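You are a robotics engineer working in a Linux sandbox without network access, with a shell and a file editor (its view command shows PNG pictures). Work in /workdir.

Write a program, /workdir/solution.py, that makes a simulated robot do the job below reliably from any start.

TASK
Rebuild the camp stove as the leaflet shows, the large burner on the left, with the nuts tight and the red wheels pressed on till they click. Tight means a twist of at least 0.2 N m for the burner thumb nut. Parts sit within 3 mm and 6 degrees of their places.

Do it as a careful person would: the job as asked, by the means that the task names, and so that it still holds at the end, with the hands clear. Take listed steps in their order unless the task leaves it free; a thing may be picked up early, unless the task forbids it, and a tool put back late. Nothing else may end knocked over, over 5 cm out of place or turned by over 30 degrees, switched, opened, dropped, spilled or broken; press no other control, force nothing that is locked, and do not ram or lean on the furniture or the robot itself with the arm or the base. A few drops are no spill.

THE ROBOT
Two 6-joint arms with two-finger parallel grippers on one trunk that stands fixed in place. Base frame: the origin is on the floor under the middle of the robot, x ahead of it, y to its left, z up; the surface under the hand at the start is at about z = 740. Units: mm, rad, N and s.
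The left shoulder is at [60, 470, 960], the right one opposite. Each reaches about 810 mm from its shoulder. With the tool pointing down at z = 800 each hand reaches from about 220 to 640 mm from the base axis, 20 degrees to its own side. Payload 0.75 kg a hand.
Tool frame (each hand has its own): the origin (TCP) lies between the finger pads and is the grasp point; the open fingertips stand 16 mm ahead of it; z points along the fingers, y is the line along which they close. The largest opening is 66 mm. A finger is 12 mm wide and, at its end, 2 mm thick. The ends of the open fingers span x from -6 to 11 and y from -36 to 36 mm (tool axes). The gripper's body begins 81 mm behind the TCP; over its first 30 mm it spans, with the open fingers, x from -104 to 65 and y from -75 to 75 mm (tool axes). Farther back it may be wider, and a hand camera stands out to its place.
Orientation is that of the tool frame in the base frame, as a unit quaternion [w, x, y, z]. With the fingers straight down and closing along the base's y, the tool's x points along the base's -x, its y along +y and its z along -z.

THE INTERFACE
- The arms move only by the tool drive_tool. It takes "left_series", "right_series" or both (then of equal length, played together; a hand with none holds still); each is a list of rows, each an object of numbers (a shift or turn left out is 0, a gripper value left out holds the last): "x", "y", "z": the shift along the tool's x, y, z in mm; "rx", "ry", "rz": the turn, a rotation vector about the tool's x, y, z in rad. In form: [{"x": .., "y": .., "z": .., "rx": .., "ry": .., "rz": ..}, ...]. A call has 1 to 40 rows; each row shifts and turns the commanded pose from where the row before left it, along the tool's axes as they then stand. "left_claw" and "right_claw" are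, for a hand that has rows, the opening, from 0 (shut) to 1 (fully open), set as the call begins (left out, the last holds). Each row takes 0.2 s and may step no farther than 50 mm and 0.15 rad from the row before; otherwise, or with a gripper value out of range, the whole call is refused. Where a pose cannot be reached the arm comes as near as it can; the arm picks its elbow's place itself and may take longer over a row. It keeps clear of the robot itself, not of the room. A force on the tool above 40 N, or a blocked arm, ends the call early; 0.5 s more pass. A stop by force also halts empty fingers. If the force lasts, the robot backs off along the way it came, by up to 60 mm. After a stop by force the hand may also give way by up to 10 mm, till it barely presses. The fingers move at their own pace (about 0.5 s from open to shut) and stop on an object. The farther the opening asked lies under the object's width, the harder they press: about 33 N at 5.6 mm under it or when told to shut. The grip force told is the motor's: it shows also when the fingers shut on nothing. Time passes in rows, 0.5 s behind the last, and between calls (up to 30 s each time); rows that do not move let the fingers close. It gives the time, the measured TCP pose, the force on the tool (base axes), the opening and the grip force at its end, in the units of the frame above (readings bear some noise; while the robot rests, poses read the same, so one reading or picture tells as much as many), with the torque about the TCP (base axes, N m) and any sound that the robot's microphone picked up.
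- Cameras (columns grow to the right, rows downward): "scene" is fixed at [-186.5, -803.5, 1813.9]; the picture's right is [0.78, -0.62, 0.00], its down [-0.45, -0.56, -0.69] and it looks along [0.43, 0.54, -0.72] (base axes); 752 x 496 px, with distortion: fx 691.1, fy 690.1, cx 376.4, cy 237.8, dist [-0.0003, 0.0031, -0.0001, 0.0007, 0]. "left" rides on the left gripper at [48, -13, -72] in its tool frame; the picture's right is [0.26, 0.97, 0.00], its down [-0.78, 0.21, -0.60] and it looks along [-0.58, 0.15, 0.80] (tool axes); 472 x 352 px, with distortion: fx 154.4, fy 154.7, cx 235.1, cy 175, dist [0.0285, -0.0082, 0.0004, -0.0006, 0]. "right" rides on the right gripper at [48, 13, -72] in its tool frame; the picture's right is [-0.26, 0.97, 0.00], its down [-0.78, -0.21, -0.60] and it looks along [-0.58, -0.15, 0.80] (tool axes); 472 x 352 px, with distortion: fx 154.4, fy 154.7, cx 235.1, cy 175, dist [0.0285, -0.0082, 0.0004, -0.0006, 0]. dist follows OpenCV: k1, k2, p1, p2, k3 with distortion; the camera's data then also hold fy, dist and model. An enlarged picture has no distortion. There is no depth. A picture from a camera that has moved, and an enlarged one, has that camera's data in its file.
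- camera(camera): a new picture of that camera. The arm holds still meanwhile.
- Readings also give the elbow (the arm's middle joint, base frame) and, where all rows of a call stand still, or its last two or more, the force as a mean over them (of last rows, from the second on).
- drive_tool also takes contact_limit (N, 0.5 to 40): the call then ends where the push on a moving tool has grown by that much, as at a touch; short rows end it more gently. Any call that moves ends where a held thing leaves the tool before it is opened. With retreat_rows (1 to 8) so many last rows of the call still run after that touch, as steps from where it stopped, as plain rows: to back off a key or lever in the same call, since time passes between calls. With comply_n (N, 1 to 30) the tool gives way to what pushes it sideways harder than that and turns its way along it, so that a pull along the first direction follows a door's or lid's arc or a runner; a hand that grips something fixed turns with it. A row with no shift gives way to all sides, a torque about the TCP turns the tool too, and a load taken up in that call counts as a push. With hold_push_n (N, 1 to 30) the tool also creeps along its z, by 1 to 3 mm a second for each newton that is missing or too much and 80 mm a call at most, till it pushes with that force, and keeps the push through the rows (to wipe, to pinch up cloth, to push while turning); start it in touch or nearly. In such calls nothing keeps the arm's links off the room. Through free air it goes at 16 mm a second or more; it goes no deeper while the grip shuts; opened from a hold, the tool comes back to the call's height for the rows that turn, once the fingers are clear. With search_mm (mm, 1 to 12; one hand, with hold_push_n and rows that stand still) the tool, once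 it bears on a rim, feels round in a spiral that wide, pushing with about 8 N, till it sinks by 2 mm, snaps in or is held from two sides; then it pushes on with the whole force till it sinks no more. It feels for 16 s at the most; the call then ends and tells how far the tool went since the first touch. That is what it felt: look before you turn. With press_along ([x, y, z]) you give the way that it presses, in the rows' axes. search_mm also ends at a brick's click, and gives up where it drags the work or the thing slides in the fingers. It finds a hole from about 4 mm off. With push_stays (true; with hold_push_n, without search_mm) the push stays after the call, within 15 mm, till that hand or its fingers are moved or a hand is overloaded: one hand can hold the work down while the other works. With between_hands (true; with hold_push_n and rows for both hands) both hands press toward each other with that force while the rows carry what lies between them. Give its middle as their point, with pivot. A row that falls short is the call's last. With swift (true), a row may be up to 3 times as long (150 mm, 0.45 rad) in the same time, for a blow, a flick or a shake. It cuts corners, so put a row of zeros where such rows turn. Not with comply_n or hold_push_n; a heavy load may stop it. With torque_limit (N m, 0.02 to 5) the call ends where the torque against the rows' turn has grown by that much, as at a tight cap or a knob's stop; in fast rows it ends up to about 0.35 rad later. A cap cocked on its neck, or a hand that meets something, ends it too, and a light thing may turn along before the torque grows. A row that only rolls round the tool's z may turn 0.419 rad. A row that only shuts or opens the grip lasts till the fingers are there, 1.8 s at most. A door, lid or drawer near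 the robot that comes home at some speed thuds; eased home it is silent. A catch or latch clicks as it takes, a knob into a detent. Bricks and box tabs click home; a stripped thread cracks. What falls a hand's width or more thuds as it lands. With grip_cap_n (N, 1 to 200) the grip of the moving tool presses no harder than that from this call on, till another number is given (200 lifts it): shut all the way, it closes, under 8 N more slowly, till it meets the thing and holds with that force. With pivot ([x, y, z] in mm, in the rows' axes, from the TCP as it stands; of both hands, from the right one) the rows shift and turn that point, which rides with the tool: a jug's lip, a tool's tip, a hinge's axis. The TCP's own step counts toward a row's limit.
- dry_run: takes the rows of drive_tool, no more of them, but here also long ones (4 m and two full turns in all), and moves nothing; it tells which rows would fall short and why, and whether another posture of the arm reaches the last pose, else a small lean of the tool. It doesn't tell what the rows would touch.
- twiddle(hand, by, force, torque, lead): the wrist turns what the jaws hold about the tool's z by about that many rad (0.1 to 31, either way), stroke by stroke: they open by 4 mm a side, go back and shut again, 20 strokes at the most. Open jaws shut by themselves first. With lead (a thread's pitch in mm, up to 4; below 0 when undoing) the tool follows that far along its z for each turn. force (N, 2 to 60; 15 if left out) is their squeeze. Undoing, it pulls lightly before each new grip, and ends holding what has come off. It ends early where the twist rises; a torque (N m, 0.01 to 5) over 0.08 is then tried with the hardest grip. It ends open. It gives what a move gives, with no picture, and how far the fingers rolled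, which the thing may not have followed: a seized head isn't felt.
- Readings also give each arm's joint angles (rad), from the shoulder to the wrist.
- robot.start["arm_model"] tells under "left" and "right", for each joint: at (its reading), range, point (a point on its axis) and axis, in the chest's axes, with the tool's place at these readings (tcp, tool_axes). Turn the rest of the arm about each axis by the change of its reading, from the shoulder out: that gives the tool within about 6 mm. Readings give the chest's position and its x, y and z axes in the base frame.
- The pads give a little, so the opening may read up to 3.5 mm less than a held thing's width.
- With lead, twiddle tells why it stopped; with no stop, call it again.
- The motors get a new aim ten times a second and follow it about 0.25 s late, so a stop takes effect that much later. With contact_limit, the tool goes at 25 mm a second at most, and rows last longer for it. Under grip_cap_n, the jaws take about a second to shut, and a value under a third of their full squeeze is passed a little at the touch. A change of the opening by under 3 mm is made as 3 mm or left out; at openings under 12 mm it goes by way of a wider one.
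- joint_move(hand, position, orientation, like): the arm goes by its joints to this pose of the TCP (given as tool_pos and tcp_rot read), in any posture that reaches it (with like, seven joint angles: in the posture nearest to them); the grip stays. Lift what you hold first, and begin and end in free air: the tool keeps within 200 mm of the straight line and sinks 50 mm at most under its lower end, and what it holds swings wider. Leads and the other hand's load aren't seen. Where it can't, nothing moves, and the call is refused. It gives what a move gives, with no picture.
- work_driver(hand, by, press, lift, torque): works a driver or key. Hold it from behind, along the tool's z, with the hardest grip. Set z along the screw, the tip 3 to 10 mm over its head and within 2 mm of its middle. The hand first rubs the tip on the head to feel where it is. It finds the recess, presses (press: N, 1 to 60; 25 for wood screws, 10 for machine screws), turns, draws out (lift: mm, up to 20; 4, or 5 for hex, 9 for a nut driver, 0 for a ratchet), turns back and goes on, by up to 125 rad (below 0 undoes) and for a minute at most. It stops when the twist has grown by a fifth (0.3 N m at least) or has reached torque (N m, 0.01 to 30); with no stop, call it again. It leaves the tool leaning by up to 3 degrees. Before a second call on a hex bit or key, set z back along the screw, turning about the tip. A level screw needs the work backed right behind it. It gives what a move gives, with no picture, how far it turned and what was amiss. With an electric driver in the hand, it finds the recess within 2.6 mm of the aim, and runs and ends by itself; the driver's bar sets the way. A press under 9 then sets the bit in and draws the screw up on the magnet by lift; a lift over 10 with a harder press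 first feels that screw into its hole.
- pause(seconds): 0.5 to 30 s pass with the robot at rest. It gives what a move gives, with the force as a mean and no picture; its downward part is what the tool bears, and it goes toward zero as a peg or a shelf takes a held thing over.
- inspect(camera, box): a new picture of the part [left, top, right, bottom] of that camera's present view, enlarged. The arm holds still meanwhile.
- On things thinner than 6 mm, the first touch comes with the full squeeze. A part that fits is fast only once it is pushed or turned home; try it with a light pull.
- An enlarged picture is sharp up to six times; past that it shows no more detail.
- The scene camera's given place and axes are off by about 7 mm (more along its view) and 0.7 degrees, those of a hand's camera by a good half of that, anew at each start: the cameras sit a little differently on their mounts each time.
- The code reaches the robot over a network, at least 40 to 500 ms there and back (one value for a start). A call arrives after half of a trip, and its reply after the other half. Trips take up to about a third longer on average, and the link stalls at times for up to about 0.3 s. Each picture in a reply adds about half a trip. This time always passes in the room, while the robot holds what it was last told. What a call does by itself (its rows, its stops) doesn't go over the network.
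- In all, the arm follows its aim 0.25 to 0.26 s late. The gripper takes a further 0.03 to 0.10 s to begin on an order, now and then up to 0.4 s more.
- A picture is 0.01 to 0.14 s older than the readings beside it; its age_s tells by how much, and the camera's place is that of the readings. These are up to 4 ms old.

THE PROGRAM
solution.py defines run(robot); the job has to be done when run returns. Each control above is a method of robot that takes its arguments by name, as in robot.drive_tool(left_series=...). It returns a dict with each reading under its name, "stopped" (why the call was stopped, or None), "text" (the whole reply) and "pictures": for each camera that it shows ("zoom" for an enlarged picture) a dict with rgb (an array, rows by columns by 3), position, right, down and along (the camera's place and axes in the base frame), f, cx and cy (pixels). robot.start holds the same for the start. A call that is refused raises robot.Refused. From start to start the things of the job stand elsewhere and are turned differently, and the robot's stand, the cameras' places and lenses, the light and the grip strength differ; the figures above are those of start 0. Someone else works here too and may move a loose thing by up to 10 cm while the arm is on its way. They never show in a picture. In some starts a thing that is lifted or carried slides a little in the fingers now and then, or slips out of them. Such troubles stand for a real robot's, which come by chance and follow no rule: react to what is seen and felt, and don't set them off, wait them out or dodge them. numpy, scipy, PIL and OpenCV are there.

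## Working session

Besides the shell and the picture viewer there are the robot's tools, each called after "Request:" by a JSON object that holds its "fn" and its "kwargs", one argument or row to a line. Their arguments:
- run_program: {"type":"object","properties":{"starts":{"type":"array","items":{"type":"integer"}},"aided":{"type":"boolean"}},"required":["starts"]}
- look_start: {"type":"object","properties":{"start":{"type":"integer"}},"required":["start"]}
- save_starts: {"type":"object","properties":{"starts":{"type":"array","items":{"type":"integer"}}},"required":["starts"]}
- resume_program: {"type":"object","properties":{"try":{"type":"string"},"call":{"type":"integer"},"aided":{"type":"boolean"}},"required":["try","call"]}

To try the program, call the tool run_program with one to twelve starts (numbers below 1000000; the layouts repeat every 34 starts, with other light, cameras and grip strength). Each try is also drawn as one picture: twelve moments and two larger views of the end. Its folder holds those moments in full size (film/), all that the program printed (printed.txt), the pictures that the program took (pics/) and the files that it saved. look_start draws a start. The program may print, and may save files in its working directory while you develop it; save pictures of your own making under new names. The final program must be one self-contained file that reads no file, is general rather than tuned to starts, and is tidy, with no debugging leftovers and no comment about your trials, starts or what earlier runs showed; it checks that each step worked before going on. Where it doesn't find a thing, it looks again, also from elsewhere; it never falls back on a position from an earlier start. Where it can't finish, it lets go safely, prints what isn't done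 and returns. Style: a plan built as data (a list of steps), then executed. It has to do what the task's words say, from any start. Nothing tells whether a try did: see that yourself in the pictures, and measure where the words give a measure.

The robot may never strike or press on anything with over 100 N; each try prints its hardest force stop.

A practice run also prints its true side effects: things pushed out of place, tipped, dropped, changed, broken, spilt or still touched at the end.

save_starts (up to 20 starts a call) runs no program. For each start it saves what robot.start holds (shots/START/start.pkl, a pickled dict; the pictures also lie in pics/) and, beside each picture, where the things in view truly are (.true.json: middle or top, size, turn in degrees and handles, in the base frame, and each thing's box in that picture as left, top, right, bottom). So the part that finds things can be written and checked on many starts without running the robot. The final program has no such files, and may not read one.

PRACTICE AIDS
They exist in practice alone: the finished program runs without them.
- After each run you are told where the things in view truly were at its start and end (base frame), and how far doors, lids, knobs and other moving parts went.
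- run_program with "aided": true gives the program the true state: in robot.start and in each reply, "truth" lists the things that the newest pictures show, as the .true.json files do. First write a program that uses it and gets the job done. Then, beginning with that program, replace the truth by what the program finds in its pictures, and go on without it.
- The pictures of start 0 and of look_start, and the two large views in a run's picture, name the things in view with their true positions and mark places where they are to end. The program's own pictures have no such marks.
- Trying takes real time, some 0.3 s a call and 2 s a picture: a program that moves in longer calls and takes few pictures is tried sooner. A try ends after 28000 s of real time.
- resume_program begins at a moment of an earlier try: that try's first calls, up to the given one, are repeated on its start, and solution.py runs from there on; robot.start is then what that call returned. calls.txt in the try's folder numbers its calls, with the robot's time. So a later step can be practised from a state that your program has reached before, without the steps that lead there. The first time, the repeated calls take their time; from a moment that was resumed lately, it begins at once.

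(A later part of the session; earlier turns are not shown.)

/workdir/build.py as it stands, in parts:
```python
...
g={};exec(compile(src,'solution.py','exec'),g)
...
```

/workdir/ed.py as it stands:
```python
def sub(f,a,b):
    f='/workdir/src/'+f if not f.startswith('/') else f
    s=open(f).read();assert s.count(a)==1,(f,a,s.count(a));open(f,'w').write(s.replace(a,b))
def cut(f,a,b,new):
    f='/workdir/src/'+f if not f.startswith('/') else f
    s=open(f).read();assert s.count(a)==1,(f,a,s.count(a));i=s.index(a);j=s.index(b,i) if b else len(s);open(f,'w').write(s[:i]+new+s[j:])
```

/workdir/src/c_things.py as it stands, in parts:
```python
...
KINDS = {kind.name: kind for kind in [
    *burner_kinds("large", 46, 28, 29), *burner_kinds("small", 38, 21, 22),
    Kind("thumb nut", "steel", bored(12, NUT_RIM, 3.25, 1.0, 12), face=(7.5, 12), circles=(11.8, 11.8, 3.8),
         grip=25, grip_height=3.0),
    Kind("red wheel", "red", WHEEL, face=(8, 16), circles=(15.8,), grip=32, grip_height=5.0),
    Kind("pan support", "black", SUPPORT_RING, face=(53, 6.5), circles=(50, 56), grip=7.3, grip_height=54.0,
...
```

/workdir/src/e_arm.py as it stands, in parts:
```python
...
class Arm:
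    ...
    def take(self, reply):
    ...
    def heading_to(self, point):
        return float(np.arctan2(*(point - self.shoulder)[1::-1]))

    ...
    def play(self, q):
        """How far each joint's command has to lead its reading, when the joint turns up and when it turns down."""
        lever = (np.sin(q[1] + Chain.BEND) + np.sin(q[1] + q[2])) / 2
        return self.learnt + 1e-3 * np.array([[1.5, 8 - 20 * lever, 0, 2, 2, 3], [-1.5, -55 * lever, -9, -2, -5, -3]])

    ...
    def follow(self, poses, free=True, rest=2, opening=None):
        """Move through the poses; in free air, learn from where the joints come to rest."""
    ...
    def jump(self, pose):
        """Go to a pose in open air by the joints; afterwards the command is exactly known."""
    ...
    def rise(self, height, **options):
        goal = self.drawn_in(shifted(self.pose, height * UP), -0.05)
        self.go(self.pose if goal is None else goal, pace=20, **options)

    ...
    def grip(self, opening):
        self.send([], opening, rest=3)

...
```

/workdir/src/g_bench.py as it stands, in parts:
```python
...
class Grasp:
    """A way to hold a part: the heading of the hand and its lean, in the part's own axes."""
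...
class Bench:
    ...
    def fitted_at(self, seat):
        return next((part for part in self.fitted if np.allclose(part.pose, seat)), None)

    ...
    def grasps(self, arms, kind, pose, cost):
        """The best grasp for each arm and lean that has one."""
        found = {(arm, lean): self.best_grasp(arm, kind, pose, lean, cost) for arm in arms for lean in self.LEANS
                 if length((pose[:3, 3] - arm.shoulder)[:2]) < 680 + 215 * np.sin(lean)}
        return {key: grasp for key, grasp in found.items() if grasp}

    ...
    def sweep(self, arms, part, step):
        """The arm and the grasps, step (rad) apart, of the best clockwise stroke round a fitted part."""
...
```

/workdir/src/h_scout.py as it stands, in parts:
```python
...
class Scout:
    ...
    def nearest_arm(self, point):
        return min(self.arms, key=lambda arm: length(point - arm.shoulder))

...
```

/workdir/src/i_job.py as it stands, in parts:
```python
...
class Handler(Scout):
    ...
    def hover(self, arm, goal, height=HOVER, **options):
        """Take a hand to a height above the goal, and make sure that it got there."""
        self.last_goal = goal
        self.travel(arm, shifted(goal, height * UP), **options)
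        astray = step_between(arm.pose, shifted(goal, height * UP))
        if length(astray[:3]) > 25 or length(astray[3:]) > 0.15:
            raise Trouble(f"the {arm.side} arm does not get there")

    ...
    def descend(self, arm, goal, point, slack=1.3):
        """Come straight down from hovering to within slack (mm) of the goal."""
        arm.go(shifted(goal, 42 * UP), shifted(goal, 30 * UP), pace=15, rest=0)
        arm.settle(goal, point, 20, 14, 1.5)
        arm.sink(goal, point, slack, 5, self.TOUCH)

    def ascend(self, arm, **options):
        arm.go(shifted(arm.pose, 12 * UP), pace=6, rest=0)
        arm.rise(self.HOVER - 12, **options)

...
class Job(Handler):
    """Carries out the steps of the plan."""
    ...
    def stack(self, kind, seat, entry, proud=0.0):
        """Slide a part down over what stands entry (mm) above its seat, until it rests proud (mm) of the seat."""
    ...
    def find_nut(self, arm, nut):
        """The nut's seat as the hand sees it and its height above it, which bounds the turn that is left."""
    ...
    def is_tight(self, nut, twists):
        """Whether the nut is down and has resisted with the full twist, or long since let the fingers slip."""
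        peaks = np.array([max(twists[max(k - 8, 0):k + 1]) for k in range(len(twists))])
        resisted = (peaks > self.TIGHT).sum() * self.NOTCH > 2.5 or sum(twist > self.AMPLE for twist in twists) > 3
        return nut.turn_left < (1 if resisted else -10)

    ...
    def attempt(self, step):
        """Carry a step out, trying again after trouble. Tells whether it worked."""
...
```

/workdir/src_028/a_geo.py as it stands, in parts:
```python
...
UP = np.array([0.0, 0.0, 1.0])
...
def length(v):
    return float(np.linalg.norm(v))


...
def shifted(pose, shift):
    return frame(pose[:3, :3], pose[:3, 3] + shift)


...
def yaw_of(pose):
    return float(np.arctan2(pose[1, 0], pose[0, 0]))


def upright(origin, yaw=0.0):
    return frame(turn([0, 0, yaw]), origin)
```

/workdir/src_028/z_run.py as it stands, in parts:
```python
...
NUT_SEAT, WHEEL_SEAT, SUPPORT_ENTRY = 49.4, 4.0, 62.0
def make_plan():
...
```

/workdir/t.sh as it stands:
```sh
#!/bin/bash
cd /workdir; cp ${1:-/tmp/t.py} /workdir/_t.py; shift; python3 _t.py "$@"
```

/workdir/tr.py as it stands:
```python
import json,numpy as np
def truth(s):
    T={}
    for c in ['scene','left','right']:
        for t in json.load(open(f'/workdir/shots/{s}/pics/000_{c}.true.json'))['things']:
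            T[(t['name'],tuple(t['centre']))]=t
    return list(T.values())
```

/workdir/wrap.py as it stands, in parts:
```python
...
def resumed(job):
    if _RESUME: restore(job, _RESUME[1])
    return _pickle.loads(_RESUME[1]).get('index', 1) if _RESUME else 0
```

```bash
cd /workdir && cat ex/e4.py | head -50; cat ex/ring.py | head -30; grep -n "checkpoint 13" runs/029_start5[13]/say.txt; sed -n '755,760p' runs/029_start53/calls.txt | cut -c1-150; grep -i -A3 twiddle runs/015_start3/say.txt | head -30
```

```text
def brief(r):
    return ' | '.join(l for l in r['text'].split('\n') if not l.startswith(('left','chest','right_elbow','right_joint')))
def run(robot):
    job=Job(robot);resumed(job)
    kind=KINDS['thumb nut'];seat=upright([80,0,49.4])
    arm=job.arms[1];part=min([p for p in job.bench.loose if p.kind is kind],key=lambda p:p.middle[1])
    job.pick(arm,part,job.bench.best_grasp(arm,kind,part.pose,0.0,job.bench.judge(part)))
    goal=job.line_up(arm,seat,8.1);point=arm.load.pose[:3,3]
    checkpoint(job)
    for h in (7,5,3,1,-2):
        t=arm.go(shifted(goal,h*UP),pace=2,free=False,rest=3);say(h,arm.miss(goal,point),arm.force,arm.opening,[l for l in t.split('\n') if 'ound' in l])
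    arm.look(place(goal@arm.load.pose,kind.hull(15)))
    for k in range(6):
        r=robot.twiddle(hand='right',by=12.5,force=15,torque=0.3,lead=1.0);arm.take(r);say(arm.miss(goal,point),brief(r))
        arm.look(place(goal@arm.load.pose,kind.hull(15)))
        if 'no stop' not in r['text'] and k>3: break

def trial(job, kind, seat, entry, offset, pace):
    bench = job.bench
    arm = job.fetch(kind, seat)
    grasp = job.carry(arm, bench.stove @ seat, entry + 16)
    held = place(arm.pose @ arm.load.pose, kind.hull(10))
    job.look_in_hand(arm, arm.look(held))
    view = arm.look(np.vstack([held, place(bench.stove @ seat, circle(62, -seat[2, 3]))]))
    target = job.local_stove(view.without([Part(kind, view.tool @ arm.load.pose)])) @ seat
    out = unit(grasp.tool(target)[:3, 0] * [-1, -1, 0]); axes = np.array([out, np.cross(UP, out), UP])
    goal, point = job.tool_for(arm, grasp, shifted(target, offset * out)), arm.load.pose[:3, 3]
    rec = dict(kind=kind.name, side=arm.side, lean=grasp.lean, offset=offset, pace=pace, held=arm.load.pose.copy(), opening=arm.opening, call=_N[0], q=arm.q.copy(), result='?')
    _KEEP.setdefault('trials', []).append(rec)
    off = lambda: axes @ (place(arm.pose, point) - target[:3, 3])
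    arm.settle(goal, point, entry + 9, entry + 3); rec['settled'] = off()
    arm.go(shifted(goal, 26 * UP), pace=5, free=False); rec['above'] = off()
    arm.go(shifted(goal, 8 * UP), pace=pace, free=False); rec['mid'] = off(); rec['force'] = axes @ arm.force
    arm.sink(shifted(goal, -0.5 * UP), point, 10); rec['end'] = off()
    was = arm.load.pose.copy()
    try:
        job.look_in_hand(arm, arm.look(place(arm.pose @ arm.load.pose, kind.hull(10))))
    finally:
        rec['moved'] = step_between(was, arm.load.pose)
    miss = place(arm.pose, arm.load.pose[:3, 3]) - target[:3, 3]; rec['arrived'] = axes @ miss
    if not (length(miss[:2]) < 3.5 and miss[2] < 4): raise Trouble('does not go on')
    rec['result'] = 'ok'
    job.let_go(arm)
    bench.loose.append(Part(kind, bench.stove @ seat))

def run(robot):
runs/029_start51/say.txt:388:[756 1351s] checkpoint 13
runs/029_start53/say.txt:387:[762 1306s] checkpoint 13
755 1295.4 s drive_tool
756 1296.8 s drive_tool
757 1298.2 s drive_tool
758 1299.3 s drive_tool
759 1301.1 s drive_tool
760 1301.2 s inspectgrep: runs/015_start3/say.txt: No such file or directory
```

```bash
cd /workdir && cat > ex/tight.py <<'E'

LEAN = None
def nut_yaw(job, arm, nut):
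    r = job.robot.camera(camera=arm.side)
    at = (job.bench.stove @ nut.pose)[:3, 3]
    T = [t for t in r['truth'] if 'nut' in t['name']]
    t = min(T, key=lambda t: length(np.array(t.get('centre', t.get('middle')))[:2] - at[:2]))
    S = [t['yaw'] for t in r['truth'] if 'stove' in t['name']]
    return t['yaw'], S, t.get('centre')
def twiddle_test(job, x):
    bench = job.bench; kind = KINDS['thumb nut']; nut = bench.fitted_at(upright([x, 0, NUT_SEAT]))
    pose = bench.stove @ nut.pose; arm = job.nearest_arm(pose[:3, 3])
    grasp = Grasp(kind, arm.heading_to(pose[:3, 3]) - yaw_of(pose), 0.0)
    for T in (0.15, 0.2, 0.25, 0.3, 0.4):
        job.hover(arm, grasp.tool(pose), opening=grasp.opening)
        p, h = job.find_nut(arm, nut); print('before', T, nut_yaw(job, arm, nut))
        tool = grasp.tool(p); tool = shifted(tool, (p[:3, 3] - tool[:3, 3]) * [1, 1, 0])
        job.descend(arm, shifted(tool, UP), np.array([0, 0, 15.3]))
        r = job.robot.twiddle(hand=arm.side, by=1.0, force=40, torque=T); arm.take(r); arm.command = arm.q + arm.play(arm.q).mean(0)
        print(' ', [l for l in r['text'].split('\n') if not l.startswith(('left', 'right', 'chest', 'clock'))][:3])
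        arm.rise(55); arm.jump(arm.pose)
    job.hover(arm, grasp.tool(pose), opening=grasp.opening); print('after', nut_yaw(job, arm, nut))
def run(robot):
    job = Job(robot); index = resumed(job)
    if index < 13:
        step = make_plan()[12]; job.stack(*step.arguments, job.THREAD)
        job.bench.LEANS = (LEAN,); job.attempt(step); del job.bench.LEANS
    twiddle_test(job, 80)
E
python3 -c "
from tr import truth
print(truth(53%34)[0])"; python3 build.py ex/tight.py 029_start53 762
```

```text
{'name': 'stove body', 'centre': [515.0, -75.0, 792.0], 'size': [320.0, 206.0, 105.0], 'yaw': -90.0, 'tilt': 0, 'foot_top_z': [740.0, 845.0], 'box': [297, 17, 480, 138]}
2083 lines
```

Request:
{"fn": "resume_program", "kwargs": {
  "try": "029_start53",
  "call": 762,
  "aided": true
}}

```text
start 53: the program ran to its end; ended at 1392 s after 29 calls; force stops 0; side effects: none; picture: runs/030_start53/film.png
truly, at the start (base frame, mm): stove body middle [515.0, -75.0, 792.0], turned -90.0 degrees; large burner dish middle [676.0, 158.0, 751.0], turned 173.0 degrees; large ribbed ring middle [531.0, 144.0, 752.0], turned -78.0 degrees; large plain ring middle [337.0, 242.0, 750.0], turned 68.0 degrees; large ribbed ring middle [469.0, 267.0, 752.0], turned -61.0 degrees; large burner plate middle [353.0, 131.0, 752.0], turned 118.0 degrees; pan support middle [675.0, 324.0, 778.0], turned 149.0 degrees; small burner dish middle [605.0, -311.0, 754.0], turned -92.0 degrees; small ribbed ring middle [500.0, -311.0, 752.0], turned 22.0 degrees; small plain ring middle [405.0, -491.0, 752.0], turned 16.0 degrees; small ribbed ring middle [490.0, -381.0, 752.0], turned -92.0 degrees; small burner plate middle [351.0, -146.0, 744.0], turned 134.0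 degrees; pan support middle [632.0, -482.0, 780.0], turned -54.0 degrees; gas control wheel middle [334.0, 359.0, 753.0], turned -139.0 degrees; burner thumb nut middle [425.0, -416.0, 754.0], turned -85.0 degrees; gas control wheel middle [319.0, -465.0, 748.0], turned 49.0 degrees
truly, at the end (base frame, mm): stove body middle [510.0, -77.0, 792.0], turned -91.0 degrees; large burner dish middle [527.0, 3.0, 799.0], turned 168.0 degrees; large ribbed ring middle [527.0, 2.0, 809.0], turned -58.0 degrees; large plain ring middle [527.0, 2.0, 817.0], turned 169.0 degrees; large burner plate middle [527.0, 2.0, 833.0], turned 84.0 degrees; pan support middle [675.0, 324.0, 778.0], turned 149.0 degrees; small burner dish middle [524.0, -157.0, 799.0], turned -77.0 degrees; small ribbed ring middle [523.0, -157.0, 809.0], turned 29.0 degrees; small plain ring middle [523.0, -157.0, 817.0], turned 27.0 degrees; small ribbed ring middle [524.0, -157.0, 825.0], turned -87.0 degrees; small burner plate middle [523.0, -157.0, 833.0], turned 129.0 degrees; pan support middle [632.0, -482.0, 780.0], turned -54.0 degrees; gas control wheel middle [334.0, 359.0, 753.0], turned -139.0 degrees; burner thumb nut middle [523.0, -158.0, 843.0], turned -18.0 degrees; gas control wheel middle [319.0, -465.0, 748.0], turned 49.0 degrees; small burner board middle [515.0, -381.0, 744.0], turned -92.0 degrees
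before 0.15 (-7.0, [-89.0], [530.0, -153.0, 843.0])
  ['fingers rolled: 0.087', 'strokes: 2', 'stopped: the twist at the wrist rose to the torque asked for']
before 0.2 (-11.0, [-89.0], [530.0, -153.0, 843.0])
  ['fingers rolled: 0.192', 'strokes: 2', 'stopped: the twist at the wrist rose to the torque asked for']
before 0.25 (-11.0, [-89.0], [530.0, -153.0, 843.0])
  ['fingers rolled: 0.785', 'strokes: 3', 'stopped: the arm has no room for the strokes']
Traceback (most recent call last):
  File "solution.py", line 2059, in run
    _run(log)
    ~~~~^^^^^
  File "solution.py", line 2027, in run
    twiddle_test(job, 80)
    ~~~~~~~~~~~~^^^^^^^^^
  File "solution.py", line 2020, in twiddle_test
    arm.rise(55); arm.jump(arm.pose)
    ~~~~~~~~^^^^
  File "solution.py", line 734, in rise
    self.go(self.pose if goal is None else goal, pace=20, **options)
    ~~~~~~~^^^^^^^^^^^^^^^^^^^^^^^^^^^^^^^^^^^^^^^^^^^^^^^^^^^^^^^^^
  File "solution.py", line 730, in go
    self.follow(way[1:], **options)
    ~~~~~~~~~~~^^^^^^^^^^^^^^^^^^^^
  File "solution.py", line 704, in follow
    self.send(self.commands(poses), opening, rest)
    ~~~~~~~~~^^^^^^^^^^^^^^^^^^^^^^^^^^^^^^^^^^^^^
  File "solution.py", line 681, in send
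    raise Trouble(f"the {self.side} arm stopped: {reply['stopped']}")
<run_path>.Trouble: the right arm stopped: stopped in row 4 (right hand): the held thing left the tool; the commanded pose is now the measured one
```

```bash
cd /workdir && cat > ex/tight2.py <<'E'

def nut_yaw(job, arm, nut):
    r = job.robot.camera(camera=arm.side)
    at = (job.bench.stove @ nut.pose)[:3, 3]
    T = [t for t in r['truth'] if 'nut' in t['name'] and length(np.array(t['centre'])[:2] - at[:2]) < 50]
    S = [t['yaw'] for t in r['truth'] if 'stove' in t['name']]
    return round(T[0]['yaw'] - S[0]) if T and S else None
def manual(job, nut, sign, count):
    bench = job.bench; bench.LEANS = (0.0,); arm, grasps = bench.sweep(job.arms, nut, job.NOTCH); grasps = grasps[::sign]
    job.hover(arm, grasps[0].tool(bench.stove @ nut.pose), opening=grasps[0].opening)
    pose, h = job.find_nut(arm, nut); way = [g.tool(pose) for g in grasps]
    job.descend(arm, way[0], grasps[0].pinch); arm.grip(0); out = [(0, nut_yaw(job, arm, nut))]
    for k in range(2, min(count, len(way)), 2):
        arm.follow([way[k]], free=False, rest=0); out.append((round(100 * (arm.twist + (0.07 if sign < 0 else 0))), nut_yaw(job, arm, nut)))
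    print('manual', sign, out)
    arm.grip(grasps[0].opening); job.ascend(arm); nut.turn_left = np.inf
def run(robot):
    job = Job(robot); index = resumed(job); step = make_plan()[12]; nut = job.bench.fitted_at(step.arguments[1])
    manual(job, nut, -1, 51); manual(job, nut, 1, 51)
    for lean in (0.0, 0.3, 0.5, 0.7, 0.9):
        manual2 = job.bench; manual2.LEANS = (0.0,); arm, grasps = manual2.sweep(job.arms, nut, job.NOTCH); grasps = grasps[::-1]
        job.hover(arm, grasps[0].tool(manual2.stove @ nut.pose), opening=grasps[0].opening)
        pose, h = job.find_nut(arm, nut); way = [g.tool(pose) for g in grasps]
        job.descend(arm, way[0], grasps[0].pinch); arm.grip(0); arm.follow(way[1::2], free=False); arm.grip(grasps[0].opening); job.ascend(arm)
        nut.turn_left = np.inf; y0 = nut_yaw(job, arm, nut)
        job.bench.LEANS = (lean,); ok = job.attempt(step); a = min(job.arms, key=lambda a: abs(a.pose[1, 3]))
        print('lean', lean, ok, 'from', y0, 'to', nut_yaw(job, a, nut))
E
python3 build.py ex/tight2.py 029_start53 762; cat > /tmp/t.py <<'E'
from dev import *
for d in sorted(glob.glob('runs/02[89]_*')):
    C,K=pickle.load(open(d+'/log.pkl','rb'))
    print(d[-7:],[round(max(c[2].get(s+'_gripper_force',0) for c in C if isinstance(c[2],dict)),1) for s in ('left','right')],end='; ')
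E
./t.sh
```

```text
2082 lines
start14 [26.3, 26.4]; start15 [26.7, 26.9]; start18 [33.9, 33.9]; start21 [31.9, 31.8]; start22 [28.8, 28.6]; start24 [33.6, 33.9]; start25 [26.1, 25.6]; start27 [32.5, 32.9]; start28 [28.7, 28.7]; start29 [29.0, 29.1]; start30 [22.6, 22.8]; start31 [33.8, 33.9]; start34 [33.8, 33.8]; start35 [29.6, 29.8]; start40 [33.8, 33.6]; start43 [33.7, 33.8]; start44 [33.7, 33.8]; start45 [25.8, 25.8]; start48 [29.8, 29.8]; start50 [24.9, 24.9]; start51 [28.6, 28.8]; start53 [23.8, 23.7]; start54 [33.8, 33.8]; start57 [34.2, 33.8]; 
```

Request:
{"fn": "resume_program", "kwargs": {
  "try": "029_start53",
  "call": 762,
  "aided": true
}}

```text
start 53: the program ran to its end; ended at 1757 s after 412 calls; force stops 0; side effects: none; picture: runs/031_start53/film.png
truly, at the start (base frame, mm): stove body middle [515.0, -75.0, 792.0], turned -90.0 degrees; large burner dish middle [676.0, 158.0, 751.0], turned 173.0 degrees; large ribbed ring middle [531.0, 144.0, 752.0], turned -78.0 degrees; large plain ring middle [337.0, 242.0, 750.0], turned 68.0 degrees; large ribbed ring middle [469.0, 267.0, 752.0], turned -61.0 degrees; large burner plate middle [353.0, 131.0, 752.0], turned 118.0 degrees; pan support middle [675.0, 324.0, 778.0], turned 149.0 degrees; small burner dish middle [605.0, -311.0, 754.0], turned -92.0 degrees; small ribbed ring middle [500.0, -311.0, 752.0], turned 22.0 degrees; small plain ring middle [405.0, -491.0, 752.0], turned 16.0 degrees; small ribbed ring middle [490.0, -381.0, 752.0], turned -92.0 degrees; small burner plate middle [351.0, -146.0, 744.0], turned 134.0 degrees; pan support middle [632.0, -482.0, 780.0], turned -54.0 degrees; gas control wheel middle [334.0, 359.0, 753.0],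 turned -139.0 degrees; burner thumb nut middle [425.0, -416.0, 754.0], turned -85.0 degrees; gas control wheel middle [319.0, -465.0, 748.0], turned 49.0 degrees
truly, at the end (base frame, mm): stove body middle [513.0, -76.0, 792.0], turned -90.0 degrees; large burner dish middle [528.0, 5.0, 799.0], turned 169.0 degrees; pan support middle [675.0, 324.0, 778.0], turned 149.0 degrees; small burner dish middle [528.0, -155.0, 799.0], turned -78.0 degrees; small ribbed ring middle [527.0, -155.0, 809.0], turned 13.0 degrees; small plain ring middle [527.0, -155.0, 817.0], turned -1.0 degrees; small ribbed ring middle [528.0, -156.0, 825.0], turned -128.0 degrees; small burner plate middle [528.0, -155.0, 832.0], turned 76.0 degrees; pan support middle [632.0, -482.0, 780.0], turned -54.0 degrees; gas control wheel middle [334.0, 359.0, 753.0], turned -139.0 degrees; burner thumb nut middle [527.0, -156.0, 842.0], turned -79.0 degrees; gas control wheel middle [319.0, -465.0, 748.0], turned 49.0 degrees; small burner board middle [515.0, -381.0, 744.0], turned -92.0 degrees; stove leaflet middle [849.0, -84.0, 873.0], turned -87.0 degrees; large burner board middle [500.0, 235.0, 744.0], turned -90.0 degrees
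manual -1 [(0, 83), (-26, 88), (-22, 95), (-24, 102), (-15, 109), (-20, 116), (-16, 122), (-18, 125), (-13, 131), (-18, 137), (-13, 144), (-12, 151), (-15, 158), (-16, 164), (-10, 171), (-10, 178), (-6, 185), (-8, 192), (-9, 198), (-5, 205), (-12, 212), (-8, 219), (-6, 226), (-4, 233), (1, 240), (0, 247)]
manual 1 [(0, 247), (1, 241), (2, 234), (0, 227), (5, 221), (1, 215), (4, 208), (4, 202), (2, 196), (7, 195), (8, 192), (11, 186), (12, 179), (9, 172), (11, 165), (10, 159), (12, 152), (15, 146), (16, 139), (17, 132), (22, 126), (21, 119), (24, 113), (21, 106), (22, 99), (25, 93)]
lean 0.0 True from 254 to 37
lean 0.3 True from 42 to 8
Traceback (most recent call last):
  File "solution.py", line 2058, in run
    _run(log)
    ~~~~^^^^^
  File "solution.py", line 2023, in run
    job.descend(arm, way[0], grasps[0].pinch); arm.grip(0); arm.follow(way[1::2], free=False); arm.grip(grasps[0].opening); job.ascend(arm)
                                                            ~~~~~~~~~~^^^^^^^^^^^^^^^^^^^^^^^
  File "solution.py", line 704, in follow
    self.send(self.commands(poses), opening, rest)
    ~~~~~~~~~^^^^^^^^^^^^^^^^^^^^^^^^^^^^^^^^^^^^^
  File "solution.py", line 681, in send
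    raise Trouble(f"the {self.side} arm stopped: {reply['stopped']}")
<run_path>.Trouble: the right arm stopped: stopped in row 28 (right hand): the held thing left the tool; the commanded pose is now the measured one
```

```bash
cd /workdir && sed -i 's/    manual(job, nut, -1, 51); manual(job, nut, 1, 51)//; s/for lean in (0.0, 0.3, 0.5, 0.7, 0.9):/for lean in (0.8,):/' ex/tight2.py && python3 build.py ex/tight2.py 029_start53 762
```

```text
2082 lines
```

Request:
{"fn": "resume_program", "kwargs": {
  "try": "029_start53",
  "call": 762,
  "aided": true
}}

```text
start 53: the program ran to its end; ended at 1477 s after 136 calls; force stops 0; side effects: none; picture: runs/032_start53/film.png
truly, at the start (base frame, mm): stove body middle [515.0, -75.0, 792.0], turned -90.0 degrees; large burner dish middle [676.0, 158.0, 751.0], turned 173.0 degrees; large ribbed ring middle [531.0, 144.0, 752.0], turned -78.0 degrees; large plain ring middle [337.0, 242.0, 750.0], turned 68.0 degrees; large ribbed ring middle [469.0, 267.0, 752.0], turned -61.0 degrees; large burner plate middle [353.0, 131.0, 752.0], turned 118.0 degrees; pan support middle [675.0, 324.0, 778.0], turned 149.0 degrees; small burner dish middle [605.0, -311.0, 754.0], turned -92.0 degrees; small ribbed ring middle [500.0, -311.0, 752.0], turned 22.0 degrees; small plain ring middle [405.0, -491.0, 752.0], turned 16.0 degrees; small ribbed ring middle [490.0, -381.0, 752.0], turned -92.0 degrees; small burner plate middle [351.0, -146.0, 744.0], turned 134.0 degrees; pan support middle [632.0, -482.0, 780.0], turned -54.0 degrees; gas control wheel middle [334.0, 359.0, 753.0], turned -139.0 degrees; burner thumb nut middle [425.0, -416.0, 754.0], turned -85.0 degrees; gas control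 wheel middle [319.0, -465.0, 748.0], turned 49.0 degrees
truly, at the end (base frame, mm): stove body middle [515.0, -74.0, 792.0], turned -89.0 degrees; large burner dish middle [529.0, 7.0, 799.0], turned 170.0 degrees; large ribbed ring middle [529.0, 6.0, 809.0], turned -56.0 degrees; large plain ring middle [529.0, 6.0, 817.0], turned 171.0 degrees; large ribbed ring middle [529.0, 7.0, 825.0], turned -124.0 degrees; large burner plate middle [529.0, 6.0, 833.0], turned 85.0 degrees; pan support middle [675.0, 324.0, 778.0], turned 149.0 degrees; small burner dish middle [531.0, -153.0, 799.0], turned -76.0 degrees; small ribbed ring middle [530.0, -153.0, 809.0], turned 23.0 degrees; small plain ring middle [530.0, -153.0, 817.0], turned 15.0 degrees; small ribbed ring middle [531.0, -153.0, 825.0], turned -105.0 degrees; small burner plate middle [530.0, -153.0, 833.0], turned 106.0 degrees; pan support middle [632.0, -482.0, 780.0], turned -54.0 degrees; burner thumb nut middle [529.0, 7.0, 843.0], turned 90.0 degrees; gas control wheel middle [334.0, 359.0, 753.0], turned -139.0 degrees; burner thumb nut middle [530.0, -153.0, 843.0], turned -34.0 degrees
lean 0.8 True from 250 to 55
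```

```bash
cd /workdir && cat > _e.py <<'E'
from ed import *
sub('i_job.py','.sum() * self.NOTCH > 2.5 or','.sum() * self.NOTCH > 3.2 or')
E
python3 _e.py; for f in src/*.py; do awk -v f=$f 'length>120 && !/#dev$/ {print f":"NR": "$0}' $f; done; python3 build.py dev && python3 treal.py 029_start35 029_start48 029_start40 029_start44
```

```text
2054 lines
029_start35 20 l42>r15 r0 r70 r0 l0>r15 r-15 l0>r15 r0 r30 r0 r15 l56 r0 l50 l62 r0
029_start48 61 l70D(l dish 18)>l62(l dish 13)>r80 r30 l0>r80 r30 l0>r80 r56 l15>r80 r30 l0>r80 r-30>r30 r80 l42 r70 l30 r42>l70 l15
029_start40 31 l70 r30>l62 l15 r0>l62 l15 l62 l15 r0>l70 l15 r0>l70 r42 l70 r30 l56 r15 l-15>r62
029_start44 25 l80 r42 l80 r30 l80 r42 l80 r30 l80 r42 r80 l30 r70 l15 r0>l62 l0
```

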